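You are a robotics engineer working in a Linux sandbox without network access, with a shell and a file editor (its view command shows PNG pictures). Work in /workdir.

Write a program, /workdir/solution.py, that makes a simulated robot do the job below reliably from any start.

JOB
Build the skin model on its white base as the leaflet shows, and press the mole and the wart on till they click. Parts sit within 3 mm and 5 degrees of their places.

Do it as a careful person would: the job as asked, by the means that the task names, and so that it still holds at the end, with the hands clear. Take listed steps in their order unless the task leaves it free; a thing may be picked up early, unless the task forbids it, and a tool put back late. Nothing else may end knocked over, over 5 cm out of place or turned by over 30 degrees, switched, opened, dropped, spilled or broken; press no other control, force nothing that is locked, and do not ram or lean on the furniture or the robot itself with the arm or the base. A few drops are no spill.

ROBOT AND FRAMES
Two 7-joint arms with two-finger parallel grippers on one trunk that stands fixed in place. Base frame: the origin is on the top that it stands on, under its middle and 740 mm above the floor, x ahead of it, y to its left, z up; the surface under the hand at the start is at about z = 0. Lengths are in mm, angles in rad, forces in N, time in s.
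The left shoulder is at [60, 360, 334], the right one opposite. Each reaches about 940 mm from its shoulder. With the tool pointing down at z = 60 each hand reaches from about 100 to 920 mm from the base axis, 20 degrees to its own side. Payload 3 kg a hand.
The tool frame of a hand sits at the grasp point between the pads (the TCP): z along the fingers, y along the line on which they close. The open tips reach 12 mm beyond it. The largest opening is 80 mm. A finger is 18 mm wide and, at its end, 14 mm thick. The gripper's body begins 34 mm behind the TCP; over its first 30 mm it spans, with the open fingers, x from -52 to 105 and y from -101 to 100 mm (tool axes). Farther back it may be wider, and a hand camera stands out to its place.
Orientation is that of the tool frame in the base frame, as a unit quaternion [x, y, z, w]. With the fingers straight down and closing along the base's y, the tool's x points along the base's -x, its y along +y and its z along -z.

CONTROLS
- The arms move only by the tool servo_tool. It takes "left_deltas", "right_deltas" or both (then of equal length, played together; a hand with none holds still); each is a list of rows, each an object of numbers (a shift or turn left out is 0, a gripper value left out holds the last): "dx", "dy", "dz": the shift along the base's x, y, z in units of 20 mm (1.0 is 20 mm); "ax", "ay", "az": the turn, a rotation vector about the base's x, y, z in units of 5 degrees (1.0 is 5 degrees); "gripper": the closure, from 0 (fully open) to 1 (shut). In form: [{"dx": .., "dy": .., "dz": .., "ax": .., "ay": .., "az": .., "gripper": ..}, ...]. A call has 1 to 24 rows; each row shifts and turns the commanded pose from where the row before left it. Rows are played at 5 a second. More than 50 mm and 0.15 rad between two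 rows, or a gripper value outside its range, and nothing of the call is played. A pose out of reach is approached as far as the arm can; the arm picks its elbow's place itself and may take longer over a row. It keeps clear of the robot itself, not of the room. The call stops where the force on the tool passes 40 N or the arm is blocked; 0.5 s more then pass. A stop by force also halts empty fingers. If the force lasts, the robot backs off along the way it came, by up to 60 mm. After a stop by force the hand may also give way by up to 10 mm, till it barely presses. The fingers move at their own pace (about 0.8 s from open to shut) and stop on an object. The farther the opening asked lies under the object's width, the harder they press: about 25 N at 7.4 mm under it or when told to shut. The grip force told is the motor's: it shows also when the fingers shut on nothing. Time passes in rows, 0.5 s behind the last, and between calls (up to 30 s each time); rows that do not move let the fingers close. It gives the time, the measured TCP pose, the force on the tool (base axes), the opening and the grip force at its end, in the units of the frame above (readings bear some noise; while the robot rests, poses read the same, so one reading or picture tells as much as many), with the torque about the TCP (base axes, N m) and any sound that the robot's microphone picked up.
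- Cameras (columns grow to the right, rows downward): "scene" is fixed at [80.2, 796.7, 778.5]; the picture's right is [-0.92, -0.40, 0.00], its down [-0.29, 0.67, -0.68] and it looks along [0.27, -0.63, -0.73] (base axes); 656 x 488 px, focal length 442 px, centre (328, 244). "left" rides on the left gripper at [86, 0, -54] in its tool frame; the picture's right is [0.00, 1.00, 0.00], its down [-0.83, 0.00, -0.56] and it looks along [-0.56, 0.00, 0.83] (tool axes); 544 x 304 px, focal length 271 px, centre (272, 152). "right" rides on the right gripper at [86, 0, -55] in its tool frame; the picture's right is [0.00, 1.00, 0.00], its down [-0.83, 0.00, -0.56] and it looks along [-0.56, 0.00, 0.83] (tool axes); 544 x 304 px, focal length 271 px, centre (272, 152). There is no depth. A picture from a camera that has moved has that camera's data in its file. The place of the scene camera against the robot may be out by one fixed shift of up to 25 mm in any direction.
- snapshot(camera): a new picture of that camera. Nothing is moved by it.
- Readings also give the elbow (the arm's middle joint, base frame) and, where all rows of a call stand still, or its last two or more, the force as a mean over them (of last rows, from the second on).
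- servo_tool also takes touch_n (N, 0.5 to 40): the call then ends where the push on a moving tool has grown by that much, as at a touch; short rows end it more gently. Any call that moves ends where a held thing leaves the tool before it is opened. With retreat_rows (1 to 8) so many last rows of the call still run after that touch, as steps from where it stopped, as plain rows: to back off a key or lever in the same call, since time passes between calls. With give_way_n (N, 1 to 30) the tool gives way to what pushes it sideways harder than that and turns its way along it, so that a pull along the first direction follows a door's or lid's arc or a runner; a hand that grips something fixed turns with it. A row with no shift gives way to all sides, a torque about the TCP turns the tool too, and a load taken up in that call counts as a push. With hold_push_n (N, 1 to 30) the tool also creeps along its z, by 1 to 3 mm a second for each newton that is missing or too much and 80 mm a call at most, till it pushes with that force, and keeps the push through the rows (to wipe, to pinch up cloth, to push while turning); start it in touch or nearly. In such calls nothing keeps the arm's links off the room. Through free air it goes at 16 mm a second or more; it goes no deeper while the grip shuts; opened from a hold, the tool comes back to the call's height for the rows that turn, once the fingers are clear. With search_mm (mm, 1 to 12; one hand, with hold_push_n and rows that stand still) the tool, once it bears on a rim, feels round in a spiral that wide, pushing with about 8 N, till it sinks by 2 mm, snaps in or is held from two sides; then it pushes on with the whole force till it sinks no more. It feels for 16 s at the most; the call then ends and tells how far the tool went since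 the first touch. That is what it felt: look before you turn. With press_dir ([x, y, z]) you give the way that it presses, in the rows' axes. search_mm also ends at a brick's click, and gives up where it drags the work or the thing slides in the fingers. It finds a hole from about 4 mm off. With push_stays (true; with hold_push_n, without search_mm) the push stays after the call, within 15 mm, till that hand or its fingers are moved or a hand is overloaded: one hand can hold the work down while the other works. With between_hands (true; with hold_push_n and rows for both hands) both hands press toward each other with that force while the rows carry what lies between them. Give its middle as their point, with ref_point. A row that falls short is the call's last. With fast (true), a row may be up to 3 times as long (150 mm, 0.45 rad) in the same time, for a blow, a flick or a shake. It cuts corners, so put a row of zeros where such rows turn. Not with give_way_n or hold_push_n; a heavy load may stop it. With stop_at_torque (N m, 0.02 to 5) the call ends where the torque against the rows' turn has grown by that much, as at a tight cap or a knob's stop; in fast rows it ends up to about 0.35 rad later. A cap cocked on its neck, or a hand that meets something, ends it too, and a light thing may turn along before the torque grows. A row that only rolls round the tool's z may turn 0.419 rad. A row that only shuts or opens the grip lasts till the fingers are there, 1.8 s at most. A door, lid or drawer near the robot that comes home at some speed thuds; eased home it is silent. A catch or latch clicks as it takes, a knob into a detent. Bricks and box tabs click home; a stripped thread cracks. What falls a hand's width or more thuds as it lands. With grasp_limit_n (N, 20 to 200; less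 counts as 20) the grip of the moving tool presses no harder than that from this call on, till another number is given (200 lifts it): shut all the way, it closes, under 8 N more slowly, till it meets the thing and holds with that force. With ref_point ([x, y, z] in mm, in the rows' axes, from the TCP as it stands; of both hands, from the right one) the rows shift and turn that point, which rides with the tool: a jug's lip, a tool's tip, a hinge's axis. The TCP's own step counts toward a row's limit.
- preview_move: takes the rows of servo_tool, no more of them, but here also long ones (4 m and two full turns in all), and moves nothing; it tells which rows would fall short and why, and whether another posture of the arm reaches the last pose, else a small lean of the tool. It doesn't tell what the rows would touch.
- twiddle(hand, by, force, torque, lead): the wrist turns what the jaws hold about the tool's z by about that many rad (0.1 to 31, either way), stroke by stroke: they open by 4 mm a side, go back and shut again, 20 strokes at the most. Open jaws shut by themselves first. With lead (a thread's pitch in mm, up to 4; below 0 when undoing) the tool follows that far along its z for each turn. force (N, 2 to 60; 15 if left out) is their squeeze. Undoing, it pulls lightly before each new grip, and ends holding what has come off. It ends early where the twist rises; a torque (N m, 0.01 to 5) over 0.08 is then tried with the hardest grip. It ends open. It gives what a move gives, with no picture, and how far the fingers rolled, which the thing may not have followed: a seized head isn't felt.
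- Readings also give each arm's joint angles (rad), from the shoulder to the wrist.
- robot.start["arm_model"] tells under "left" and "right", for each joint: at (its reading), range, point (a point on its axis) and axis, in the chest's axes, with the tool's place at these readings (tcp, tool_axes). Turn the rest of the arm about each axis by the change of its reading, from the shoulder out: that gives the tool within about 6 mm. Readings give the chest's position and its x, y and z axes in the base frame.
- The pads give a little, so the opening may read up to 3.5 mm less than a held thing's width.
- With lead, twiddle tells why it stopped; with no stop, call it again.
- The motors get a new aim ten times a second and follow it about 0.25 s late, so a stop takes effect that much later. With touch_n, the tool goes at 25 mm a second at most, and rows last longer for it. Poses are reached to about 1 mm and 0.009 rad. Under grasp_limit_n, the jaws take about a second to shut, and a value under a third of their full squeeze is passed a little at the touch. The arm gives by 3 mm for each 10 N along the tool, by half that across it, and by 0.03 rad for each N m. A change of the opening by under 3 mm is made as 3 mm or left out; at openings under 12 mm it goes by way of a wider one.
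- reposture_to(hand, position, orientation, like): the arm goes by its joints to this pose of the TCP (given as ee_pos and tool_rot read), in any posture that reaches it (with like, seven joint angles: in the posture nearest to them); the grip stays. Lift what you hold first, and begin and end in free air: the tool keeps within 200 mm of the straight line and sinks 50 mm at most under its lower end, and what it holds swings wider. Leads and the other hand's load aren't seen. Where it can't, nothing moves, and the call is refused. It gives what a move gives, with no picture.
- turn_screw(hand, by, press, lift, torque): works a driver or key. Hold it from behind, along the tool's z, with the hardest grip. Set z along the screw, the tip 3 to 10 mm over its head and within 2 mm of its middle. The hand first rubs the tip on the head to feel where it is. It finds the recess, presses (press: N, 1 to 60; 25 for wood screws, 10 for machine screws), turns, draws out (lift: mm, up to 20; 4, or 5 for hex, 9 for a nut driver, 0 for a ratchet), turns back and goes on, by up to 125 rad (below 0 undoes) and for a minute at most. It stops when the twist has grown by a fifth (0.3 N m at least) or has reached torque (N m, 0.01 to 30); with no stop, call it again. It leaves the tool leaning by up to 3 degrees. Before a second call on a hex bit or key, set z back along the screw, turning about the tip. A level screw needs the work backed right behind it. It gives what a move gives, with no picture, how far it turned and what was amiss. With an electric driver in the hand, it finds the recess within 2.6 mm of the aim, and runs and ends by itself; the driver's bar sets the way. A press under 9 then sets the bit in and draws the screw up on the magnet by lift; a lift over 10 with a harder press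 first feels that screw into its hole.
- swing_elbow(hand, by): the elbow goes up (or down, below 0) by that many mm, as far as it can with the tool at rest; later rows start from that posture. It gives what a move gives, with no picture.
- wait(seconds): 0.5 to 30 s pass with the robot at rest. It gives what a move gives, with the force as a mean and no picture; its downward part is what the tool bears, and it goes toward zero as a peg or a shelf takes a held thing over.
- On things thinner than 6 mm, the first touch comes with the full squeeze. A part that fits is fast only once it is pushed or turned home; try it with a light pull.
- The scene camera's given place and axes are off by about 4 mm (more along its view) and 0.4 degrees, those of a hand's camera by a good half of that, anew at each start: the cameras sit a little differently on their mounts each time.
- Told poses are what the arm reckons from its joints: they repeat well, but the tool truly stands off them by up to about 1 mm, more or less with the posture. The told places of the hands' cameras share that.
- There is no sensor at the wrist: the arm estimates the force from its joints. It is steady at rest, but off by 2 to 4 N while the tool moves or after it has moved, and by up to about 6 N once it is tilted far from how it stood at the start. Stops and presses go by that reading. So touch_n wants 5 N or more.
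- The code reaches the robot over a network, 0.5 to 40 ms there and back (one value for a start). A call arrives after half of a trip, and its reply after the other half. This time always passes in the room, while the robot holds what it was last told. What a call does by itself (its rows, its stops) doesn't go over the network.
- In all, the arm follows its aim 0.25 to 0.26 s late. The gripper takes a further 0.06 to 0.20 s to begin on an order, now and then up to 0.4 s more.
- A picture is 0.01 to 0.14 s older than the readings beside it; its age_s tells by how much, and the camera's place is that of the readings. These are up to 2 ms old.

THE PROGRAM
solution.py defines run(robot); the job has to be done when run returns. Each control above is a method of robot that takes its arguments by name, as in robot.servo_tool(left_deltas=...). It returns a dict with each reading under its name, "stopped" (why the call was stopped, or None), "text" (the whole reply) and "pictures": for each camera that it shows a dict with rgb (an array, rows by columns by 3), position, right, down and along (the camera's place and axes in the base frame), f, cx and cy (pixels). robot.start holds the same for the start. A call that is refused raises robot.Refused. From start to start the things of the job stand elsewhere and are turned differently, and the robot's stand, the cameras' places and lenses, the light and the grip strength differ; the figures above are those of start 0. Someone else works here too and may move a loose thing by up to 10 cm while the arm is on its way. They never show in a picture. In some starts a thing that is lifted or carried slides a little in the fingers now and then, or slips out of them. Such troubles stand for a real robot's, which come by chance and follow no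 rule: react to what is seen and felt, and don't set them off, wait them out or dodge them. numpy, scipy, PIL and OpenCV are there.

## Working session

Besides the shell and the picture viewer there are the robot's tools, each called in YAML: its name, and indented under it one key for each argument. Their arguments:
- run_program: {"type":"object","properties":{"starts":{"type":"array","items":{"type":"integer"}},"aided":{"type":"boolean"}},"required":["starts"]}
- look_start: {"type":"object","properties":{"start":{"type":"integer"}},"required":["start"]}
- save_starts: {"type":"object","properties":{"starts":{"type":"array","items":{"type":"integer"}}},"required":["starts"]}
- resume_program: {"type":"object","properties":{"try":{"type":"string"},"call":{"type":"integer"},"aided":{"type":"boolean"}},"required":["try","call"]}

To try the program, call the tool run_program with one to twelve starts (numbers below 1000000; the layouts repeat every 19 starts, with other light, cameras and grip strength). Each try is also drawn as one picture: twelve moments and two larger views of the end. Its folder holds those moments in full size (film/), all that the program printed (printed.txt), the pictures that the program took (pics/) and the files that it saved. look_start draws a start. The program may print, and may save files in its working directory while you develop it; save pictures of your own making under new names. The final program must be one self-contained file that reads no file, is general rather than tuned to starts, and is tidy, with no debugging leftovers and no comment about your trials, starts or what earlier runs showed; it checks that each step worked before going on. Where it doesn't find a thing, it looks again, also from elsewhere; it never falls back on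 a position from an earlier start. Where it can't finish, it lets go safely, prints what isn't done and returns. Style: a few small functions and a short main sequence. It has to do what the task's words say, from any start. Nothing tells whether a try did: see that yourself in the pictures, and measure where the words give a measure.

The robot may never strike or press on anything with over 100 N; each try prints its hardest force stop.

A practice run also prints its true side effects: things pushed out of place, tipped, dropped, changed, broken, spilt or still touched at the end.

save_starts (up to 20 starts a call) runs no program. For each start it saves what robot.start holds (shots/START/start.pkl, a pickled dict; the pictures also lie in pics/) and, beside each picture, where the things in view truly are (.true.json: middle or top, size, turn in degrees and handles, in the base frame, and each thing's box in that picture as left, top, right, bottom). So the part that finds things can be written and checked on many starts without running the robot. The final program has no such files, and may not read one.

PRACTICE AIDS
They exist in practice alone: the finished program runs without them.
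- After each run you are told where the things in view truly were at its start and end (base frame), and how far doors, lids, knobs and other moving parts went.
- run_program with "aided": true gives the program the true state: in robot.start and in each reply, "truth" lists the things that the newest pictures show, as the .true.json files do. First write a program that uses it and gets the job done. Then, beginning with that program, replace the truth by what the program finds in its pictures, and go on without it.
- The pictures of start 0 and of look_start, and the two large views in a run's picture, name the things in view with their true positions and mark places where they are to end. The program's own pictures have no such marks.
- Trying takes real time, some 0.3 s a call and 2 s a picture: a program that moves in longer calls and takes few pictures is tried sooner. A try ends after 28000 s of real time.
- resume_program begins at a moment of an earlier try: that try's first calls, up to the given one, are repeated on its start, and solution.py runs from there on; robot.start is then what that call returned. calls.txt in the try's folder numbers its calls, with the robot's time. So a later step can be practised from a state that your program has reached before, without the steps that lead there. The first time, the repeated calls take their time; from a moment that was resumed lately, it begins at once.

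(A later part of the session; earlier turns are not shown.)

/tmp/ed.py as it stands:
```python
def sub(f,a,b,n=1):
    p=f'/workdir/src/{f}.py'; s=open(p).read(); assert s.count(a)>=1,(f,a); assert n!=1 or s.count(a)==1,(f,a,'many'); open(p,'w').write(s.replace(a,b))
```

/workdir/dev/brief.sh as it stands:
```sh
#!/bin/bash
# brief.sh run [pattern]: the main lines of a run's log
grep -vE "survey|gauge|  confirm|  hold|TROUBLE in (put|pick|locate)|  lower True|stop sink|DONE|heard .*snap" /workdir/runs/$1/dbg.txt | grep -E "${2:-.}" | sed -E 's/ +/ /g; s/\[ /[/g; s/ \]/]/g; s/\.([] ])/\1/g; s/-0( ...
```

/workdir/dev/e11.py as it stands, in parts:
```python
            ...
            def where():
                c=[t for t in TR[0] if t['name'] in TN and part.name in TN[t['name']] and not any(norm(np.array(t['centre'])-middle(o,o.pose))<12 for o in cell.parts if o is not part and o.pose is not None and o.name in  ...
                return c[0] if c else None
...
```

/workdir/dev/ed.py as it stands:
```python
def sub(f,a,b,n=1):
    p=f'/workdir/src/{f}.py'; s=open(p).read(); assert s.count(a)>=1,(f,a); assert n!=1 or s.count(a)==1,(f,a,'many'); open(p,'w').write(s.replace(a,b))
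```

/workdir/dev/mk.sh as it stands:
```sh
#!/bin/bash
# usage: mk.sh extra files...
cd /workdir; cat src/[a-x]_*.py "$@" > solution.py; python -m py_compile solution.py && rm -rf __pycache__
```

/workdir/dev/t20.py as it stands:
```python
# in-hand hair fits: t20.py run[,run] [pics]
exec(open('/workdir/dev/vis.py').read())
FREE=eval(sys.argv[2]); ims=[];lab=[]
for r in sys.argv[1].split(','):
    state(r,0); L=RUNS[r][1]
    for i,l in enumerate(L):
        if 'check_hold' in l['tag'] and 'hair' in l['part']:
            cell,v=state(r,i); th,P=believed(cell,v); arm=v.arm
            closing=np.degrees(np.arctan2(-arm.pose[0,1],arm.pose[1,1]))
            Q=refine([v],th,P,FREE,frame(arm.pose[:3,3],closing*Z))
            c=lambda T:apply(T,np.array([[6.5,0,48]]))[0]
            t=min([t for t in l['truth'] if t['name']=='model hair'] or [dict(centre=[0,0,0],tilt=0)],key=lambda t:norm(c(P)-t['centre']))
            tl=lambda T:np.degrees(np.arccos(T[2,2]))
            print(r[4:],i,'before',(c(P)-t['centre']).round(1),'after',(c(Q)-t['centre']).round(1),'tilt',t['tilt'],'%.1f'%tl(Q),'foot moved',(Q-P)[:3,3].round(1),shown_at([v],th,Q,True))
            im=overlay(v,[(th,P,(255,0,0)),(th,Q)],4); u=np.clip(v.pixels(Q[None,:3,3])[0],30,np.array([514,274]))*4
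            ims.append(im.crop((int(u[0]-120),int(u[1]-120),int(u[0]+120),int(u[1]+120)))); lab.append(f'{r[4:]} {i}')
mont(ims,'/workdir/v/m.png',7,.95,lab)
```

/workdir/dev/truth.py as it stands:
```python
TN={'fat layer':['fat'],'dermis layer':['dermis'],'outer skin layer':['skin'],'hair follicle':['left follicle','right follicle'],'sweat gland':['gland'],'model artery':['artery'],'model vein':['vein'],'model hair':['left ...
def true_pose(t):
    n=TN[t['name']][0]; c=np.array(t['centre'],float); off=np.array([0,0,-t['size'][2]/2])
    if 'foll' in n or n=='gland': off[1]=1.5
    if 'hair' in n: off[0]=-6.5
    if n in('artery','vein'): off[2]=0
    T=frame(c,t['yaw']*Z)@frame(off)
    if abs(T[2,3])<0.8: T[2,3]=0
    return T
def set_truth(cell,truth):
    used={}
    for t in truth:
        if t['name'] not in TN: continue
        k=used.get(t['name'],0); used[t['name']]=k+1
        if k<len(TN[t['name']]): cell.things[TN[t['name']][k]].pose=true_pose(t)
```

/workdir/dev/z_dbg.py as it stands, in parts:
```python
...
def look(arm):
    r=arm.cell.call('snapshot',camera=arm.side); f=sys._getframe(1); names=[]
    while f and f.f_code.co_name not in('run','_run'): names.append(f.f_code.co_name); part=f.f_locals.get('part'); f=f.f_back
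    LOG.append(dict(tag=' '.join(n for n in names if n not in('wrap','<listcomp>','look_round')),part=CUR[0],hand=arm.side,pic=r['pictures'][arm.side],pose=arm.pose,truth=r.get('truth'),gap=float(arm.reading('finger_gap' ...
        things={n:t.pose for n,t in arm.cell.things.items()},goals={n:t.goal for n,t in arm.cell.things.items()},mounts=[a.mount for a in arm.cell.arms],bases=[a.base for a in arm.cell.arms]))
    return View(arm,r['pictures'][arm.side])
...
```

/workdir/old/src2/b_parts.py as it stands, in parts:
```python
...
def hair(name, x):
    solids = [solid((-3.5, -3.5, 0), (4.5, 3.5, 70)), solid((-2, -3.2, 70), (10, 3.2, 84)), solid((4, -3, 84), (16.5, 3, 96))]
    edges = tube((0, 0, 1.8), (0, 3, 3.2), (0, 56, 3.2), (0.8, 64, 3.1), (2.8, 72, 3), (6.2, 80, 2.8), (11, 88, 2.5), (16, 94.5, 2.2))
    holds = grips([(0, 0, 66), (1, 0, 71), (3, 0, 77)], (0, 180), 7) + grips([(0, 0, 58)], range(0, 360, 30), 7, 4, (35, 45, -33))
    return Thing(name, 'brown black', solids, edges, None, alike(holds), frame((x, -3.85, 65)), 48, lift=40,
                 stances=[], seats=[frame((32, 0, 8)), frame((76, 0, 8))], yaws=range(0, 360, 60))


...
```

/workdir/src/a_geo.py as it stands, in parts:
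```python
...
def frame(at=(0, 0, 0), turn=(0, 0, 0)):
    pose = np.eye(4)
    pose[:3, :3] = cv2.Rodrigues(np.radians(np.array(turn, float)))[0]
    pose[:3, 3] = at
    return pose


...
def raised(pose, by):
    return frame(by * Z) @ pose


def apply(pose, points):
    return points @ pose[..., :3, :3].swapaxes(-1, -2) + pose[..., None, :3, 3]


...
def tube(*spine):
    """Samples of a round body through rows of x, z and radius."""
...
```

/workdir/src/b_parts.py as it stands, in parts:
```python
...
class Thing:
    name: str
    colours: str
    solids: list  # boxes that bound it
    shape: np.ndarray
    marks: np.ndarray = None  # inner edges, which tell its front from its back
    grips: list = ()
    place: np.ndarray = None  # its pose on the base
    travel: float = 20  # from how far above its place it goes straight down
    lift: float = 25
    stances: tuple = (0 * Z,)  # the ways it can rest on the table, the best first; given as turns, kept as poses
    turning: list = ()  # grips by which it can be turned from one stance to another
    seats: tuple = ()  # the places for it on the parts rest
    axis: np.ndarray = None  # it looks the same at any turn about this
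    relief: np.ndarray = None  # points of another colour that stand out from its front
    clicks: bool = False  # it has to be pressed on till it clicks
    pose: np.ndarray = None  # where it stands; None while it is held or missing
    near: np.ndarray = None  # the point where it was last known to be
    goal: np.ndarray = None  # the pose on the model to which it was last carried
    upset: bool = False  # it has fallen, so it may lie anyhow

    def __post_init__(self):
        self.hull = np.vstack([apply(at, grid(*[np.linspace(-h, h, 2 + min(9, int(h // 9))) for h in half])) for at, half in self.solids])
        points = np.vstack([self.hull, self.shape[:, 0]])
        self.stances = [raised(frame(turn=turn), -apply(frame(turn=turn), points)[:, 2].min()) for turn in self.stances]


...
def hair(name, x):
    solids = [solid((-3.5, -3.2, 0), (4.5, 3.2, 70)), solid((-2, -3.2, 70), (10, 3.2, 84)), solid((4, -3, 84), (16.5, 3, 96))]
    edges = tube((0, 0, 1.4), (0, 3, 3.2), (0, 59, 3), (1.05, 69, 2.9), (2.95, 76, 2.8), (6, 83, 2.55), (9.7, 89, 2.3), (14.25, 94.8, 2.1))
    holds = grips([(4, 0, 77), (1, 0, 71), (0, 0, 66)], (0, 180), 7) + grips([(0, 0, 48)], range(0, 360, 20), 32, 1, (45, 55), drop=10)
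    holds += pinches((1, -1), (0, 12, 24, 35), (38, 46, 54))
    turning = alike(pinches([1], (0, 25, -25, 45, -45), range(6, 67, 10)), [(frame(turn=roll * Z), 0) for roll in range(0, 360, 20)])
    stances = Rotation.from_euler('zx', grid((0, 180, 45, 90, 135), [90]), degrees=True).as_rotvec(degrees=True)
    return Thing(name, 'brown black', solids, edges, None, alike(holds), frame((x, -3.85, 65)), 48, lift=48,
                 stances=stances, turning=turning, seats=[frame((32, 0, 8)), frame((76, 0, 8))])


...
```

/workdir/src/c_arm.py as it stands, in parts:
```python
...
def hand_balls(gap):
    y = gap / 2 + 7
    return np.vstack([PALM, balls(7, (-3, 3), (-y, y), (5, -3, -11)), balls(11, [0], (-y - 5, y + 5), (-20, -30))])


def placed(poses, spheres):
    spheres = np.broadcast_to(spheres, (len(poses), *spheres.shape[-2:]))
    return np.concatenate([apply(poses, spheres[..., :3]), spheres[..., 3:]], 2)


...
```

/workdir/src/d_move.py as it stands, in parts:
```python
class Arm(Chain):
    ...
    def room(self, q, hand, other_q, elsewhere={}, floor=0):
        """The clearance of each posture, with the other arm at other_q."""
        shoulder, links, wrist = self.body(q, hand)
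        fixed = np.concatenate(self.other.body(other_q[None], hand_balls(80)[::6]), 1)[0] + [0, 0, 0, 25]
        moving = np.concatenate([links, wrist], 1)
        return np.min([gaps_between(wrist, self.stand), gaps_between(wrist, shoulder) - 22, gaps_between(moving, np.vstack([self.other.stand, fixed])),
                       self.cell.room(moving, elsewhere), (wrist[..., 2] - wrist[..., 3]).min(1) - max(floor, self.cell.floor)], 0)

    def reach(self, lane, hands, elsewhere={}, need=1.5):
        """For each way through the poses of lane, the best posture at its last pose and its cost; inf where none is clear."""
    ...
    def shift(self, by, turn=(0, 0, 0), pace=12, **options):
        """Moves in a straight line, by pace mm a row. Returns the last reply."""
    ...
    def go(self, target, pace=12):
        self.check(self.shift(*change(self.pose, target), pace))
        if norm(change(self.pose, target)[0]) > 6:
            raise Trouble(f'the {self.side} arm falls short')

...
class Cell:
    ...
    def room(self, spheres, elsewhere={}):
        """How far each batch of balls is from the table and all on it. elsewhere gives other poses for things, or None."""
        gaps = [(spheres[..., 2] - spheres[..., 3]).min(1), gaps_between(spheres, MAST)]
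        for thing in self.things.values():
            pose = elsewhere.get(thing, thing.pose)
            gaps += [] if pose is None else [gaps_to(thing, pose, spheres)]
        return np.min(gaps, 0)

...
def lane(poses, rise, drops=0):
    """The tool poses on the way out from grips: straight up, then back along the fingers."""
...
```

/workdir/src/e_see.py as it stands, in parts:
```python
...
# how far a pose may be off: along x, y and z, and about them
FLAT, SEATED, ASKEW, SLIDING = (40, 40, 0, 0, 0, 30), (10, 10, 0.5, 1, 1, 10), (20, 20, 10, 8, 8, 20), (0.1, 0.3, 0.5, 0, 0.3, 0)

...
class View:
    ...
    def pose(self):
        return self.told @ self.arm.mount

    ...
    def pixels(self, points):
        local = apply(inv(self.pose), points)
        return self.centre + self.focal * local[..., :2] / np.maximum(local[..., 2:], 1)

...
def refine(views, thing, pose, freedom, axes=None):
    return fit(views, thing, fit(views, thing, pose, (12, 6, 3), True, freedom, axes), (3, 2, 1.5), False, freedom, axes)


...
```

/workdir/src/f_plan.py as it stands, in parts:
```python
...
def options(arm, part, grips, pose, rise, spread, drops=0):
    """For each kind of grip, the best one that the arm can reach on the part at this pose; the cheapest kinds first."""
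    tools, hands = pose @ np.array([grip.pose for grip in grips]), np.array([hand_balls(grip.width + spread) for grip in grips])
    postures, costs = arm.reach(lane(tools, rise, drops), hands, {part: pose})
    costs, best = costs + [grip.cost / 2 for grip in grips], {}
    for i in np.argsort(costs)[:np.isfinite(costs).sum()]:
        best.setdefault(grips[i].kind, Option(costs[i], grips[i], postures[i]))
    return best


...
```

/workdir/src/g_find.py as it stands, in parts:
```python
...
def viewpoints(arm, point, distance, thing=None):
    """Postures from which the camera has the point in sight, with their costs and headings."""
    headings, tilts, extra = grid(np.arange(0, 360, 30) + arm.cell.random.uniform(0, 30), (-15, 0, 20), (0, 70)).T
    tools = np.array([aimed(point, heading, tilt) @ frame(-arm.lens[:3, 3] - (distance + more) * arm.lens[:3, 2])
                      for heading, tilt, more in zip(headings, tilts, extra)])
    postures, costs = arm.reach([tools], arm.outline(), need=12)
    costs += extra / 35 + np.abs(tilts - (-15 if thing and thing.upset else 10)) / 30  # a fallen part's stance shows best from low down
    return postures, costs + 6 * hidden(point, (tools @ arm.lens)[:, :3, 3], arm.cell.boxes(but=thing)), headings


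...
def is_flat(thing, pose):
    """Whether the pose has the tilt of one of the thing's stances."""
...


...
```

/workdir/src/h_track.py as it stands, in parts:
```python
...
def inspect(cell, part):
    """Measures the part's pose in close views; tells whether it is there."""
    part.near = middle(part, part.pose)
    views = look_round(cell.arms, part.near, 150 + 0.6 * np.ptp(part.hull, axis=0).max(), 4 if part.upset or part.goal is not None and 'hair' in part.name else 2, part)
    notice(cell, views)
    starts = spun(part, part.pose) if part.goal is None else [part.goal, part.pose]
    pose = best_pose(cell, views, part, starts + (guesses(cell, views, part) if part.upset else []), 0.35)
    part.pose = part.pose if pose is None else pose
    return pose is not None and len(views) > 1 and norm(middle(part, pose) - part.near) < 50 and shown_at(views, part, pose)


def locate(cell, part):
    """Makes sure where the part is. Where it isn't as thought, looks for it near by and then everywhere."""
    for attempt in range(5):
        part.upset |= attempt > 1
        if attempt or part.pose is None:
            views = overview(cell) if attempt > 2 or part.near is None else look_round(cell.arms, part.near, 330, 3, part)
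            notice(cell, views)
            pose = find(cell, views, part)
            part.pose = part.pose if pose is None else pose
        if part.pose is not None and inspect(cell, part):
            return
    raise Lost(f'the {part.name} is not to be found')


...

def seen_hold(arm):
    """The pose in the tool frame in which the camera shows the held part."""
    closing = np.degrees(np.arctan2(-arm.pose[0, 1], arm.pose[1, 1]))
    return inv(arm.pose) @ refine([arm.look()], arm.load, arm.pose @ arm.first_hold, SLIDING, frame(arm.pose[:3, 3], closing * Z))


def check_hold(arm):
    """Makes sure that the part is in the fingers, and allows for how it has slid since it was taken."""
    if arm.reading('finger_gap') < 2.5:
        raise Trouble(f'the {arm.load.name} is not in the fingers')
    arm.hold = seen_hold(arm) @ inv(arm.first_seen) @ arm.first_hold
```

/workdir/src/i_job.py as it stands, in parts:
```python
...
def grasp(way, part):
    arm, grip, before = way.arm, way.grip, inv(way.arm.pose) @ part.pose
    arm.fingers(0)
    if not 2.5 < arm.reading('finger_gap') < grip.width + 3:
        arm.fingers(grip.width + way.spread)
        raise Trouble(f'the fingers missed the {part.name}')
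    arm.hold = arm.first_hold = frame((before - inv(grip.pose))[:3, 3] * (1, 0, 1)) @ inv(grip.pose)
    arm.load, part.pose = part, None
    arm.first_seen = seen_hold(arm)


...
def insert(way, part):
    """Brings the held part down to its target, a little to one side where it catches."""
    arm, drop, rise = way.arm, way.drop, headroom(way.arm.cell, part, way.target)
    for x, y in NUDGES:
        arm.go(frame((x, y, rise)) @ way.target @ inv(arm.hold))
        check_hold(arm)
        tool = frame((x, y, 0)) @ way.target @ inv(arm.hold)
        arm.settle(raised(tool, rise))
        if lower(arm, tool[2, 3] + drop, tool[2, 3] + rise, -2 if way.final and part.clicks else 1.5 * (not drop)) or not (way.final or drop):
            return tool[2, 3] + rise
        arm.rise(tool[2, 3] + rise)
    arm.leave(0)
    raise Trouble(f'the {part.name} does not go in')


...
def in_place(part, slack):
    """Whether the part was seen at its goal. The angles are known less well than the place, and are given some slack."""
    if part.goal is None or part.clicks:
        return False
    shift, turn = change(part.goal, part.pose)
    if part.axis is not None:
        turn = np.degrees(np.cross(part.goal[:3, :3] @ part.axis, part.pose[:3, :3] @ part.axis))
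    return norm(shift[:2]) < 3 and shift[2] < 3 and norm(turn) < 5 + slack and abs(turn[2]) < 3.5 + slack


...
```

```bash
cd /workdir && export OMP_NUM_THREADS=1 && cat > /tmp/p.py <<'E'
exec(open('/workdir/dev/ed.py').read())
sub('b_parts',"    clicks: bool = False","    foot: 'Thing' = None  # the lower end of a slender part, which shows how it sits in the fingers\n    clicks: bool = False")
sub('b_parts',"tube((0, 0, 1.4), (0, 3, 3.2), (0, 59, 3)","tube((0, 0, 0.9), (0, 4.5, 3.15), (0, 59, 3)")
sub('b_parts',"seats=[frame((32, 0, 8)), frame((76, 0, 8))])","seats=[frame((32, 0, 8)), frame((76, 0, 8))],\n                 foot=Thing('foot', 'brown black', solids, edges[edges[:, 0, 2] < 15]))")
sub('e_see',"FLAT, SEATED, ASKEW, SLIDING = (40, 40, 0, 0, 0, 30), (10, 10, 0.5, 1, 1, 10), (20, 20, 10, 8, 8, 20), (0.1, 0.3, 0.5, 0, 0.3, 0)",
 "FLAT, SEATED, ASKEW = (40, 40, 0, 0, 0, 30), (10, 10, 0.5, 1, 1, 10), (20, 20, 10, 8, 8, 20)\nSLIDING, SWAYING = (0.1, 0.3, 0.5, 0, 0.3, 0), (0.1, 0.3, 0.7, 1, 1.2, 0)")
sub('h_track','''def seen_hold(arm):
    """The pose in the tool frame in which the camera shows the held part."""
    closing = np.degrees(np.arctan2(-arm.pose[0, 1], arm.pose[1, 1]))
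    return inv(arm.pose) @ refine([arm.look()], arm.load, arm.pose @ arm.first_hold, SLIDING, frame(arm.pose[:3, 3], closing * Z))
''','''def seen_hold(arm, thing, hold, freedom):
    """The pose in the tool frame, near this hold, in which the camera shows the thing."""
    closing = np.degrees(np.arctan2(-arm.pose[0, 1], arm.pose[1, 1]))
    return inv(arm.pose) @ refine([arm.look()], thing, arm.pose @ hold, freedom, frame(arm.pose[:3, 3], closing * Z))
''')
sub('h_track',"    arm.hold = seen_hold(arm) @ inv(arm.first_seen) @ arm.first_hold","""    if arm.load.foot:
        arm.hold = seen_hold(arm, arm.load.foot, arm.hold, SWAYING)
    else:
        arm.hold = seen_hold(arm, arm.load, arm.first_hold, SLIDING) @ inv(arm.first_seen) @ arm.first_hold""")
sub('i_job',"arm.first_seen = seen_hold(arm)","arm.first_seen = seen_hold(arm, part, arm.hold, SLIDING)")
sub('h_track',"4 if part.upset or part.goal is not None and 'hair' in part.name else 2","4 if part.upset or part.foot else 2")
sub('h_track',"part.upset |= attempt > 1","part.upset |= attempt > (0 if part.seats else 1)")
sub('g_find',"(-15 if thing and thing.upset else 10)) / 30  # a fallen part's stance shows best from low down","(-15 if thing and (thing.upset or thing.foot) else 10)) / 30  # a lean shows best from low down")
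sub('i_job',"        arm.go(frame((x, y, rise)) @ way.target @ inv(arm.hold))\n","        arm.go(raised(way.target, rise) @ inv(arm.hold) @ frame(-25 * Z))\n")
sub('i_job',"or not (way.final or drop):","or not way.final and is_flat(part, way.target):")
sub('i_job',"    return norm(shift[:2]) < 3 and shift[2] < 3 and norm(turn) < 5 + slack and abs(turn[2]) < 3.5 + slack","    return norm(shift[:2]) < 3 and shift[2] < 3 and norm(turn[:2]) < 5 + slack and (abs(turn[2]) < 3.5 + slack or part.foot is None and abs(turn[2]) < 10)")
sub('f_plan','''    postures, costs = arm.reach(lane(tools, rise, drops), hands, {part: pose})
    costs, best = costs + [grip.cost / 2 for grip in grips], {}
''','''    poses, shut = lane(tools, rise, drops), np.array([hand_balls(grip.width) for grip in grips])
    postures, costs = arm.reach(poses, hands, {part: pose})
    costs, best = np.where(arm.cell.room(placed(poses[0], shut), {part: None}) > 0, costs + [grip.cost / 2 for grip in grips], np.inf), {}
''')
E
python /tmp/p.py; cat > /tmp/p.py <<'E'
import re
s=open('/workdir/dev/t20.py').read().replace("Q=refine([v],th,P,FREE","Q=refine([v],th.foot,P,FREE"); open('/workdir/dev/t20.py','w').write(s)
E
python /tmp/p.py; cat dev/load.py; python dev/t20.py 027_start13,027_start16 "SWAYING" | tail -22
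```

```text
import sys,pickle,time,glob,os
sys.path.insert(0,'/workdir/dev')
for f in sorted(glob.glob('/workdir/src/[a-x]_*.py')): exec(compile(open(f).read(),f,'exec'))
np.set_printoptions(suppress=True,precision=2,linewidth=200)
from lay import things as laythings
exec(open('/workdir/dev/truth.py').read())
start13 132 before [-0.  -4.3 -0.8] after [ 0.2 -0.8 -2.5] tilt 7 6.8 foot moved [ 0.5  9.3 -0.6] True
start13 133 before [-0.5 -4.6 -1.3] after [-0.4 -1.2 -2.9] tilt 7 6.5 foot moved [ 0.3  8.9 -0.5] True
start13 134 before [-0.  -4.8 -0.8] after [ 0.2 -2.1 -2.2] tilt 8 5.0 foot moved [ 0.6  7.1 -0.6] True
start13 135 before [-0.  -4.6 -0.9] after [-0.2 -0.6 -2.7] tilt 9 7.5 foot moved [-0.5 10.3 -0.5] True
start13 136 before [-1.2 -6.1 -1.3] after [-0.8 -1.5 -3.2] tilt 10 8.9 foot moved [ 0.8 11.9 -0.4] True
start13 137 before [ 0.3 -5.8 -1.4] after [ 0.3 -2.9 -2.6] tilt 11 5.5 foot moved [-0.   7.5 -0.3] True
start13 138 before [-0.6 -7.4 -1.7] after [-0.5 -3.2 -3.1] tilt 14 8.0 foot moved [ 0.3 10.9 -0. ] True
start13 139 before [ 6.1 -6.1 -0.7] after [ 3.4 -3.5 -1.9] tilt 15 5.2 foot moved [-7.   6.8 -0.3] True
start13 158 before [-0.5 -0.4  0.4] after [-0.6  0.1  0.7] tilt 0 4.9 foot moved [-3.   3.3 -0.1] True
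start13 159 before [0.  0.1 1. ] after [0.  0.4 1.2] tilt 1 5.5 foot moved [-3.9  2.7 -0.1] True
start13 160 before [0.1 0.2 0.6] after [0.1 0.5 0.9] tilt 1 6.7 foot moved [-5.4  2.2 -0.1] True
start13 161 before [-0.  -0.1  1.2] after [-0.   0.   1.3] tilt 1 2.4 foot moved [-1.3  1.5 -0.1] False
start13 162 before [ 0.3 -0.5  0.9] after [ 0.3 -0.3  1.1] tilt 2 4.7 foot moved [-3.9  1.4 -0.2] True
start13 171 before [ 0.1 -0.6 -0.3] after [ 0.  -2.2 -0.3] tilt 1 3.1 foot moved [-0.2 -4.5 -0.3] True
start16 161 before [-0.1 -1.7 -0.9] after [ 0.3 -0.8 -1.2] tilt 2 1.5 foot moved [ 1.1  2.2 -0.1] True
start16 173 before [-3.9  3.7 17.9] after [-3.9  3.5 17.7] tilt 173 1.3 foot moved [ 0.2 -1.  -0.3] False
start16 194 before [-0.3 -0.5  3.4] after [-1.1 -1.8  6.7] tilt 0 9.4 foot moved [1.2 6.1 3.7] True
start16 195 before [-0.  -1.3  3.3] after [-0.9 -3.1  7.1] tilt 1 10.9 foot moved [3.4 6.3 4.7] True
start16 196 before [-0.8 -1.1  3.2] after [-0.8 -1.   3. ] tilt 1 0.8 foot moved [ 0.7 -0.6 -0.1] False
start16 197 before [-0.5 -1.1  2.9] after [-0.3 -0.9  2.3] tilt 1 0.9 foot moved [ 0.1 -0.7 -0.5] True
start16 204 before [-0.4 -0.2 -1.1] after [-0.6 -0.  -1.1] tilt 1 2.5 foot moved [-2.5  0.6  0.1] False
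start16 215 before [ 0.1  1.7 -2.7] after [-0.1 -1.3 -3.2] tilt 0 5.7 foot moved [-0.4 -7.8 -0.9] True
```

```bash
cd /workdir && export OMP_NUM_THREADS=1 && cat > /tmp/p.py <<'E'
exec(open('/workdir/dev/ed.py').read())
sub('h_track','''def seen_hold(arm, thing, hold, freedom):
    """The pose in the tool frame, near this hold, in which the camera shows the thing."""
    closing = np.degrees(np.arctan2(-arm.pose[0, 1], arm.pose[1, 1]))
    return inv(arm.pose) @ refine([arm.look()], thing, arm.pose @ hold, freedom, frame(arm.pose[:3, 3], closing * Z))
''','''def seen_hold(view, thing, hold, freedom):
    """The pose in the tool frame, near this hold, in which the view shows the thing."""
    tool = view.arm.pose
    return inv(tool) @ refine([view], thing, tool @ hold, freedom, frame(tool[:3, 3], np.degrees(np.arctan2(-tool[0, 1], tool[1, 1])) * Z))
''')
sub('h_track',"""    if arm.load.foot:
        arm.hold = seen_hold(arm, arm.load.foot, arm.hold, SWAYING)
    else:
        arm.hold = seen_hold(arm, arm.load, arm.first_hold""","""    view = arm.look()
    foot_row, tip_row = view.pixels(apply(arm.pose, np.array([arm.hold[:3, 3], 12 * Z])))[:, 1]
    if arm.load.foot and foot_row < tip_row - 18:
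        arm.hold = seen_hold(view, arm.load.foot, arm.hold, SWAYING)
    else:
        arm.hold = seen_hold(view, arm.load, arm.first_hold""")
sub('i_job',"seen_hold(arm, part, arm.hold, SLIDING)","seen_hold(arm.look(), part, arm.hold, SLIDING)")
E
python /tmp/p.py; cat dev/plan3.py | head -40; grep -E "choose|TROUBLE|lower False" runs/027_start11/dbg.txt runs/027_start9/dbg.txt| sed -E 's/ +/ /g' | cut -c6-140 | head -50
```

```text
exec(open('/workdir/dev/vis.py').read())
names=sys.argv[2].split(',')
for n in map(int,sys.argv[1].split(',')):
    cell=Cell(Fake(n)); set_truth(cell,LAY[n]); base=cell.things['base'].pose
    if len(sys.argv)>3:
        for a in cell.arms: a.parked=np.array(eval(sys.argv[3]))
    for a in cell.arms: a.base=base; cell.now[a.side+'_joint angles']=a.parked
    s=''
    for p in cell.parts:
        if p.pose is None: s+=f' [{p.name} unknown]'
        elif any(k in p.name for k in names):
            for k in range(3):
                w=choose(cell,p)
                if w is None: s+=f' [{p.name} NONE]'; break
                g=w.grip.pose
                s+=' | %s %s %.1f z%d t%d'%(p.name,w.arm.side[0],w.cost,g[2,3],np.degrees(np.arccos(-g[2,2]))) if w.cost>6 or k or not w.final else ''
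                if w.final: break
                s+=' RELAY %s'%w.target[:3,3].round(); p.pose=w.target
        p.pose=base@p.place
    print(n,s,flush=True)
027_start11/dbg.txt: 159 #23 c76 choose fat right 3.7 [ 8. 0. 26.] tilt 0>0 
027_start11/dbg.txt: 230 #32 c116 choose artery left 3.1 [ 0. 0. 10.] tilt 0>0 
027_start11/dbg.txt: 294 #41 c160 choose vein left 4.4 [-2.1 0. 9.8] tilt -12>-12 
027_start11/dbg.txt: 362 #52 c204 choose dermis left 3.8 [20. 0. 34.] tilt 0>0 
027_start11/dbg.txt: 418 #61 c235 choose left follicle left 5.3 [ 0. -1.5 22. ] tilt 0>0 RELAY [ 400. -150. 0.] up [0. 0. 1.]
027_start11/dbg.txt: 435 #63 c240 TROUBLE in confirm the left follicle has moved
027_start11/dbg.txt: 437 #63 c241 TROUBLE in pick the left follicle has moved
027_start11/dbg.txt: 457 #70 c255 choose left follicle right 4.5 [ 0. 0. 38.] tilt 0>0 
027_start11/dbg.txt: 507 #79 c291 choose gland right 2.7 [ 0. 0. 38.] tilt 0>0 
027_start11/dbg.txt: 549 #88 c326 choose right follicle right 2.8 [ 0. 0. 38.] tilt 0>0 
027_start11/dbg.txt: 587 #95 c356 choose right follicle None
027_start11/dbg.txt: 587 #95 c356 TROUBLE in choose_drag no hand gets at the right follicle
027_start11/dbg.txt: 609 #103 c373 choose skin right 4.4 [ 0. 0. 17.5] tilt 0>0 
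027_start11/dbg.txt: 677 #112 c415 choose left hair left 4.0 [ 4. 0. 77.] tilt 0>0 
027_start11/dbg.txt: 750 #123 c457 choose right hair right 6.1 [ 4. 0. 77.] tilt 1>0 
027_start11/dbg.txt: 835 #134 c505 choose mole left 5.3 [ 0. 0. 20.] tilt -23>-23 
027_start11/dbg.txt: 892 #141 c551 choose wart left 6.1 [ 0. 0. 20.] tilt -32>-33 
027_start11/dbg.txt: 906 #142 c558 TROUBLE in pick the left arm falls short
027_start11/dbg.txt: 913 #144 c564 choose wart left 8.2 [ 3.9 1. 18. ] tilt 54>55 
027_start9/dbg.txt: 205 #33 c114 choose fat left 3.2 [ 8. 0. 26.] tilt 0>0 
027_start9/dbg.txt: 273 #42 c158 choose artery right 8.9 [ 1.9 -10. 8.8] tilt 26>24 RELAY [ 400. -250. 7.] up [0.2 0. 1. ]
027_start9/dbg.txt: 315 #49 c188 choose artery left 3.4 [ 0. 0. 10.] tilt 12>0 
027_start9/dbg.txt: 373 #58 c231 choose vein right 6.6 [4.1 0. 9.1] tilt 23>-12 
027_start9/dbg.txt: 448 #69 c286 choose dermis right 7.0 [-20. 0. 42.] tilt -32>-32 RELAY [400. -50. -0.] up [-0. 0. 1.]
027_start9/dbg.txt: 508 #76 c322 choose dermis left 3.5 [-20. 0. 34.] tilt 0>0 
027_start9/dbg.txt: 557 #85 c357 choose left follicle left 2.7 [ 0. 0. 38.] tilt 0>0 
027_start9/dbg.txt: 599 #94 c391 choose gland left 2.7 [ 0. 0. 38.] tilt 0>0 
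027_start9/dbg.txt: 647 #103 c425 choose right follicle left 2.7 [ 0. 0. 38.] tilt 0>0 
027_start9/dbg.txt: 705 #116 c468 choose skin left 5.9 [-20. 0. 20.] tilt -11>-12 
027_start9/dbg.txt: 767 #125 c511 choose left hair right 7.0 [ 4. 0. 77.] tilt -10>-11 
027_start9/dbg.txt: 841 #136 c557 choose right hair right 8.4 [ 0. 0. 48.] tilt 55>55 
027_start9/dbg.txt: 916 #147 c604 choose mole left 2.8 [ 0. 0. 20.] tilt 0>0 
027_start9/dbg.txt: 985 #154 c651 choose wart right 6.2 [ 0. 0. 20.] tilt 24>24 
```

```bash
cd /workdir && export OMP_NUM_THREADS=1 && bash dev/mk.sh dev/truth.py dev/z_dbg.py && (timeout 550 python dev/plan3.py 0,1,2,3,4,5,6,7,8,9 fat,artery,vein,dermis,foll,gland,skin,hair,mole,wart > /tmp/o1 2>&1 & timeout 550 python dev/plan3.py 10,11,12,13,14,15,16,17,18 fat,artery,vein,dermis,foll,gland,skin,hair,mole,wart > /tmp/o2 2>&1; wait); cat /tmp/o1 /tmp/o2 | sed -E 's/RELAY \[[^]]*\]/R/g' | cut -c1-330
```

```text
0  | gland l 7.8 z22 t45 R | gland r 2.8 z38 t0 | right follicle l 7.9 z38 t24 | skin l 6.8 z20 t35 | mole l 7.2 z20 t45
1  | dermis r 6.6 z42 t0 | right follicle l 7.3 z38 t24
2 
3 
4 
5 
6  | fat r 7.8 z26 t24 R | fat r 3.2 z26 t0 | dermis l 6.0 z34 t11
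7  | dermis r 7.6 z42 t35 R | dermis l 3.9 z34 t0 | skin l 6.2 z20 t11 | right hair r 7.0 z77 t11
8 
9  | artery r 9.0 z8 t26 R | artery l 3.3 z10 t0 | vein r 7.3 z9 t24 | dermis r 6.8 z42 t35 R | dermis l 3.8 z34 t0 | skin l 6.3 z20 t11 | left hair r 7.1 z77 t11 | right hair r 8.1 z48 t54
10  | left hair r 6.8 z77 t22 | right hair r 7.4 z77 t11 | wart r 8.3 z18 t54
11  | left follicle r 5.3 z22 t0 R | left follicle r 2.9 z38 t0 | wart l 6.3 z20 t32
12  | skin l 6.3 z17 t11
13  | dermis l 6.6 z34 t22 | left follicle l 6.3 z38 t24
14  | dermis r 12.1 z34 t45 R | dermis l 3.9 z34 t0
15  | fat l 8.3 z26 t11
16  | fat l 5.5 z26 t0 R | fat r 4.7 z26 t11 | artery l 9.5 z10 t0 R | artery r 9.7 z9 t24 | dermis r 8.8 z42 t11 | left follicle l 6.7 z22 t0 R | left follicle r 4.4 z38 t11 | gland l 5.4 z35 t24 R | gland r 3.6 z38 t0 | right follicle l 6.4 z35 t24 R | right follicle r 3.3 z38 t0 | skin l 9.2 z20 t35 R | skin r 5.4 z20 t11 | l
17  | fat l 8.3 z26 t11 | gland l 7.0 z38 t45 | skin l 6.3 z20 t24 R | skin r 3.4 z20 t0
18  | fat l 5.7 z30 t35 R | fat r 3.0 z26 t0 | left follicle l 6.7 z38 t24 | gland l 8.2 z38 t45
```

run_program:
  starts: [13,16,4,8,10,14]
  aided: true

```text
start 13: the program ran to its end; ended at 967 s after 634 calls; force stops 0; side effects: none; picture: runs/028_start13/film.png
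truly, at the start (base frame, mm): fat layer middle [226.0, 235.0, 15.0], turned -18.0 degrees; dermis layer middle [217.0, -425.0, 22.0], turned -148.0 degrees; outer skin layer middle [292.0, 496.0, 7.0], turned -149.0 degrees; hair follicle middle [284.0, -208.0, 17.0], turned 110.0 degrees; hair follicle middle [278.0, 344.0, 17.0], turned -53.0 degrees; sweat gland middle [480.0, 3.0, 17.0], turned 142.0 degrees; model artery middle [387.0, -320.0, 20.0], turned -104.0 degrees; model vein middle [377.0, -364.0, 20.0], turned -104.0 degrees; model hair middle [370.0, -417.0, 56.0], turned -44.0 degrees; model hair middle [359.0, -460.0, 56.0], turned -44.0 degrees; model mole middle [375.0, 16.0, 8.0], turned -18.0 degrees; model wart middle [401.0, -267.0, 8.0], turned 7.0 degrees; leaflet middle [660.0, -35.0, 133.0], turned -86.0 degrees; model parts rest middle [372.0, -385.0, 16.0], turned -104.0 degrees; skin model base middle [276.0, -50.0, 58.0], turned -90.0 degrees; model wipes tub middle [749.0, -650.0, 70.0], turned -102.0 degrees
truly, at the end (base frame, mm): fat layer middle [285.0, -50.0, 33.0], turned -90.0 degrees; dermis layer middle [284.0, -50.0, 70.0], turned -91.0 degrees; outer skin layer middle [284.0, -51.0, 99.0], turned -90.0 degrees; hair follicle middle [271.0, -9.0, 75.0], turned -91.0 degrees; hair follicle middle [271.0, -90.0, 75.0], turned -91.0 degrees; sweat gland middle [271.0, -50.0, 75.0], turned -91.0 degrees; model artery middle [285.0, -30.0, 48.0], turned -90.0 degrees; model vein middle [285.0, -70.0, 48.0], turned 90.0 degrees; model hair middle [272.0, -98.0, 114.0], turned -90.0 degrees; model hair middle [273.0, -17.0, 114.0], turned -91.0 degrees; model mole middle [294.0, 18.0, 115.0], turned -94.0 degrees; model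 wart middle [294.0, -118.0, 115.0], turned -24.0 degrees

start 16: the program ran to its end; ended at 1267 s after 823 calls; force stops 0; side effects: none; picture: runs/028_start16/film.png
truly, at the start (base frame, mm): fat layer middle [400.0, 607.0, 15.0], turned 105.0 degrees; dermis layer middle [142.0, 62.0, 22.0], turned -125.0 degrees; outer skin layer middle [35.0, 553.0, 7.0], turned -111.0 degrees; hair follicle middle [123.0, -181.0, 17.0], turned -114.0 degrees; hair follicle middle [273.0, 538.0, 17.0], turned 32.0 degrees; sweat gland middle [371.0, 400.0, 17.0], turned 74.0 degrees; model artery middle [330.0, 65.0, 20.0], turned -86.0 degrees; model vein middle [333.0, 20.0, 20.0], turned -86.0 degrees; model hair middle [344.0, -33.0, 56.0], turned -25.0 degrees; model hair middle [347.0, -76.0, 56.0], turned -25.0 degrees; model mole middle [326.0, 604.0, 8.0], turned -22.0 degrees; model wart middle [315.0, 181.0, 8.0], turned -154.0 degrees; skin model base middle [226.0, 300.0, 58.0], turned -90.0 degrees; leaflet middle [621.0, 297.0, 133.0], turned -79.0 degrees; model parts rest middle [335.0, -1.0, 16.0], turned -86.0 degrees
truly, at the end (base frame, mm): fat layer middle [234.0, 300.0, 33.0], turned -90.0 degrees; dermis layer middle [234.0, 299.0, 70.0], turned -90.0 degrees; outer skin layer middle [234.0, 299.0, 99.0], turned -89.0 degrees; model hair middle [222.0, 332.0, 114.0], turned -90.0 degrees; model hair middle [223.0, 252.0, 114.0], turned -87.0 degrees; model mole middle [244.0, 368.0, 115.0], turned -68.0 degrees; model wart middle [244.0, 232.0, 115.0], turned 176.0 degrees

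start 4: the program ran to its end; ended at 968 s after 632 calls; force stops 0; side effects: none; picture: runs/028_start4/film.png
truly, at the start (base frame, mm): fat layer middle [355.0, 387.0, 15.0], turned 153.0 degrees; dermis layer middle [442.0, -46.0, 22.0], turned -129.0 degrees; outer skin layer middle [456.0, 108.0, 7.0], turned 11.0 degrees; hair follicle middle [274.0, -395.0, 17.0], turned 33.0 degrees; hair follicle middle [148.0, 131.0, 17.0], turned -95.0 degrees; sweat gland middle [419.0, -188.0, 17.0], turned -129.0 degrees; model artery middle [468.0, -309.0, 20.0], turned -97.0 degrees; model vein middle [463.0, -353.0, 20.0], turned -97.0 degrees; model hair middle [464.0, -407.0, 56.0], turned -36.0 degrees; model hair middle [458.0, -450.0, 56.0], turned -36.0 degrees; model mole middle [507.0, 257.0, 8.0], turned 75.0 degrees; model wart middle [148.0, -203.0, 8.0], turned 47.0 degrees; leaflet middle [679.0, 22.0, 133.0], turned -87.0 degrees; model parts rest middle [461.0, -374.0, 16.0], turned -97.0 degrees; skin model base middle [276.0, -50.0, 58.0], turned -90.0 degrees
truly, at the end (base frame, mm): fat layer middle [284.0, -50.0, 33.0], turned -90.0 degrees; dermis layer middle [284.0, -50.0, 70.0], turned -90.0 degrees; outer skin layer middle [284.0, -50.0, 99.0], turned -90.0 degrees; model hair middle [272.0, -97.0, 114.0], turned -90.0 degrees; model hair middle [272.0, -17.0, 114.0], turned -90.0 degrees; model mole middle [294.0, 18.0, 115.0], turned 0.0 degrees; model wart middle [294.0, -118.0, 115.0], turned 13.0 degrees

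start 8: the program ran to its end; ended at 982 s after 634 calls; force stops 0; side effects: none; picture: runs/028_start8/film.png
truly, at the start (base frame, mm): fat layer middle [265.0, 156.0, 15.0], turned -49.0 degrees; dermis layer middle [462.0, -95.0, 22.0], turned 78.0 degrees; outer skin layer middle [463.0, 88.0, 7.0], turned -161.0 degrees; hair follicle middle [446.0, -305.0, 17.0], turned 98.0 degrees; hair follicle middle [512.0, 267.0, 17.0], turned 132.0 degrees; model artery middle [407.0, -376.0, 20.0], turned -116.0 degrees; model vein middle [388.0, -416.0, 20.0], turned -116.0 degrees; model hair middle [370.0, -466.0, 56.0], turned -56.0 degrees; model hair middle [351.0, -506.0, 56.0], turned -56.0 degrees; model wart middle [482.0, -382.0, 8.0], turned 169.0 degrees; leaflet middle [673.0, -1.0, 133.0], turned -88.0 degrees; model parts rest middle [378.0, -435.0, 16.0], turned -116.0 degrees; skin model base middle [276.0, -50.0, 58.0], turned -90.0 degrees
truly, at the end (base frame, mm): fat layer middle [284.0, -51.0, 33.0], turned -89.0 degrees; dermis layer middle [284.0, -50.0, 70.0], turned -90.0 degrees; outer skin layer middle [285.0, -50.0, 99.0], turned -90.0 degrees; hair follicle middle [271.0, -9.0, 75.0], turned -90.0 degrees; hair follicle middle [271.0, -90.0, 75.0], turned -90.0 degrees; sweat gland middle [271.0, -49.0, 75.0], turned -90.0 degrees; model artery middle [286.0, -30.0, 48.0], turned -90.0 degrees; model vein middle [286.0, -70.0, 48.0], turned 90.0 degrees; model hair middle [273.0, -18.0, 114.0], turned -90.0 degrees; model hair middle [273.0, -98.0, 114.0], turned -90.0 degrees; model mole middle [294.0, 18.0, 115.0], turned 12.0 degrees; model wart middle [294.0, -118.0, 115.0], turned 170.0 degrees
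Once more, as the right arm stopped: stopped in row 4 (right hand): the held thing left the tool; the commanded pose is now the measured one.

start 10: the program ran to its end; ended at 1076 s after 684 calls; force stops 0; side effects: none; picture: runs/028_start10/film.png
truly, at the start (base frame, mm): fat layer middle [284.0, 212.0, 15.0], turned 154.0 degrees; dermis layer middle [290.0, -243.0, 22.0], turned -180.0 degrees; outer skin layer middle [433.0, 167.0, 7.0], turned 81.0 degrees; hair follicle middle [296.0, 87.0, 17.0], turned -151.0 degrees; hair follicle middle [441.0, 293.0, 17.0], turned 133.0 degrees; sweat gland middle [359.0, -85.0, 17.0], turned -110.0 degrees; model artery middle [264.0, -333.0, 20.0], turned -64.0 degrees; model vein middle [284.0, -373.0, 20.0], turned -64.0 degrees; model hair middle [313.0, -418.0, 56.0], turned -4.0 degrees; model hair middle [333.0, -458.0, 56.0], turned -4.0 degrees; model mole middle [484.0, 397.0, 8.0], turned -159.0 degrees; leaflet middle [624.0, -128.0, 133.0], turned -101.0 degrees; model parts rest middle [293.0, -392.0, 16.0], turned -64.0 degrees; skin model base middle [226.0, -50.0, 58.0], turned -90.0 degrees
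truly, at the end (base frame, mm): fat layer middle [234.0, -51.0, 33.0], turned -90.0 degrees; dermis layer middle [234.0, -50.0, 70.0], turned -90.0 degrees; outer skin layer middle [234.0, -51.0, 99.0], turned -90.0 degrees; model hair middle [223.0, -18.0, 114.0], turned -88.0 degrees; model hair middle [222.0, -98.0, 114.0], turned -91.0 degrees; model mole middle [244.0, 18.0, 115.0], turned -170.0 degrees; model wart middle [113.0, -466.0, 8.0], turned 42.0 degrees; skin model base middle [226.0, -50.0, 58.0], turned -90.0 degrees
Once more, as the left arm stopped: stopped in row 6 (left hand): the held thing left the tool; the commanded pose is now the measured one.
Stopped, as the wart is not to be found. Not done: wart.

start 14: the program ran to its end; ended at 1512 s after 922 calls; force stops 1, the hardest at 41 N; side effects: none; picture: runs/028_start14/film.png
truly, at the start (base frame, mm): fat layer middle [169.0, 197.0, 15.0], turned 60.0 degrees; dermis layer middle [232.0, -340.0, 22.0], turned -76.0 degrees; outer skin layer middle [420.0, 283.0, 7.0], turned 92.0 degrees; hair follicle middle [406.0, -212.0, 17.0], turned -99.0 degrees; hair follicle middle [529.0, 366.0, 17.0], turned -156.0 degrees; sweat gland middle [500.0, -115.0, 17.0], turned 117.0 degrees; model artery middle [509.0, -212.0, 20.0], turned -56.0 degrees; model vein middle [535.0, -249.0, 20.0], turned -56.0 degrees; model hair middle [570.0, -290.0, 56.0], turned 5.0 degrees; model hair middle [595.0, -326.0, 56.0], turned 5.0 degrees; model mole middle [499.0, 209.0, 8.0], turned -145.0 degrees; model wart middle [328.0, -502.0, 8.0], turned -112.0 degrees; model parts rest middle [547.0, -267.0, 16.0], turned -56.0 degrees; leaflet middle [659.0, 76.0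, 133.0], turned -93.0 degrees; model wipes tub middle [749.0, -650.0, 70.0], turned -102.0 degrees; skin model base middle [276.0, -50.0, 58.0], turned -90.0 degrees
truly, at the end (base frame, mm): fat layer middle [285.0, -49.0, 33.0], turned -90.0 degrees; dermis layer middle [284.0, -49.0, 70.0], turned -90.0 degrees; outer skin layer middle [284.0, -50.0, 99.0], turned -90.0 degrees; hair follicle middle [270.0, -10.0, 75.0], turned -90.0 degrees; hair follicle middle [271.0, -89.0, 75.0], turned -90.0 degrees; sweat gland middle [271.0, -49.0, 75.0], turned -90.0 degrees; model artery middle [284.0, -29.0, 48.0], turned -90.0 degrees; model vein middle [284.0, -69.0, 48.0], turned 90.0 degrees; model hair middle [271.0, -17.0, 114.0], turned -92.0 degrees; model hair middle [272.0, -97.0, 114.0], turned -90.0 degrees; model mole middle [294.0, 19.0, 115.0], turned 141.0 degrees; model wart middle [295.0, -117.0, 115.0], turned -82.0 degrees
Once more, as the fat has moved.
Once more, as the left arm stopped: stopped (left hand): the held thing left the tool; the commanded pose is now the measured one.
Once more, as the left arm stopped: stopped (left hand): the held thing left the tool; the commanded pose is now the measured one.
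Once more, as the skin does not go in.
```

```bash
cd /workdir && dev/brief.sh 028_start10 "wart|TROUBLE|DRAG|stop|lower|refused|heard" 150; grep "survey wart" runs/028_start10/dbg.txt; echo; dev/brief.sh 028_start14 "skin|dermis|TROUBLE|DRAG|stop|lower|refused|heard" 170
```

```text
#93 stop rise stopped in row 6 (left hand): the held thing left the tool; the commanded pose is now the measured one [(array([438.6, 290.8, 58.2]), ar
#153 inspect wart False 0.00 [112.9 -466 9.4] -
#156 inspect wart False 0.00 [113.4 -465.8 9.4] err [0.4 0.2 0 0] tilt 0/0
#159 inspect wart False 0.00 [113.4 -466 9.4] up [0 0 1] err [0.4 0 0 0] tilt 0/0
#169 inspect wart False 0.00 [112.9 -465.9 9.4] up [0 0 1] -
 161 #31 c97 survey wart [ 112.9 -466.    -0. ] err [-0.1  0.  -0.   0. ] tilt 0/0

#25 TROUBLE in confirm the fat has moved
#61 inspect dermis True 0.79 [231.7 -339.4 22] err [-0.3 0.6 0 0] tilt 0/0
#61 choose dermis right 11.9 [62 0 34] tilt 45>45 RELAY [300 -350 0] up [0 0 1]
#68 inspect dermis True 0.76 [300.5 -349.8 22] err [0.5 0.2 0 -0.5] tilt 0/0
#68 choose dermis left 3.9 [20 0 34] tilt 0>0 
#75 inspect dermis True 0.80 [283.7 -48.7 70.8] err [-0.3 0.3 0.8 -0.1] tilt 0/1 off goal [-0.8 0.7 0.7] [-0.1 1 0.2]
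#99 heard thud
#99 stop put stopped (left hand): the held thing left the tool; the commanded pose is now the measured one [(array([484.6, 125.8, 150.8]), array([0.6, 2 , -0.3]))]
#119 inspect skin True 0.87 [420.1 283.8 7] err [0.1 0.8 0 -0.1] tilt 0/0
#119 choose skin left 3.9 [0 0 20] tilt 0>0 
#123 stop put stopped (left hand): the held thing left the tool; the commanded pose is now the measured one [(array([301.7, -33.9, 191.9]), array([-0.7, 2 , 0.1]))]
#130 inspect skin True 0.92 [396 16.9 7] up [0 0 -1] err [0 -0.1 0 0] tilt 180/180 off goal [111.8 66.4 -78.1] [-13.5 179.5 0.1]
#130 choose skin right 5.6 [-20 0 -4] tilt 45>-45 RELAY [450 -107 80] up [-1 0 0]
#139 inspect skin True 0.72 [451.3 -100.1 80] up [-1 0 0] err [0.3 -0.1 0 0] tilt 90/90
#139 choose skin right 5.3 [0 0 14.5] tilt 78>-11 
#144 lower False 10.3 [-0.1 -1.2 4]
#145 lower False 7.8 [-1.7 0 1.2]
#146 lower False 8.3 [-0.7 -1 0]
#147 lower False 8.3 [-0.2 -0.3 1.7]
#148 lower False 7.6 [-0.7 -1.4 1.6]
#149 lower False 7.7 [-0.9 0.6 1.3]
#150 lower False 7.5 [-0.8 1.1 1.1]
#151 lower False 7.8 [-0.6 -0.2 1.6]
#152 lower False 7.6 [0.3 -0.9 2.1]
#153 lower False 7.6 [-1.7 0 2.3]
#154 lower False 20.0 [-0.8 -0.1 0.2]
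#158 inspect skin False 0.92 [449.9 -104.6 7] up [0 0 1] err [-0.1 0.4 0 -0.6] tilt 0/0
#165 inspect skin True 0.89 [450 -104.8 7] up [0 0 1] err [0 0.2 0 -0.6] tilt 0/0
#165 choose skin right 4.5 [0 0 17.5] tilt 0>0 
#172 inspect skin True 0.73 [284.4 -49.6 99.4] err [0.4 0.4 0.4 0.1] tilt 0/0 off goal [0.5 0.1 0.4] [-0.1 -0.3 -0.1]
```

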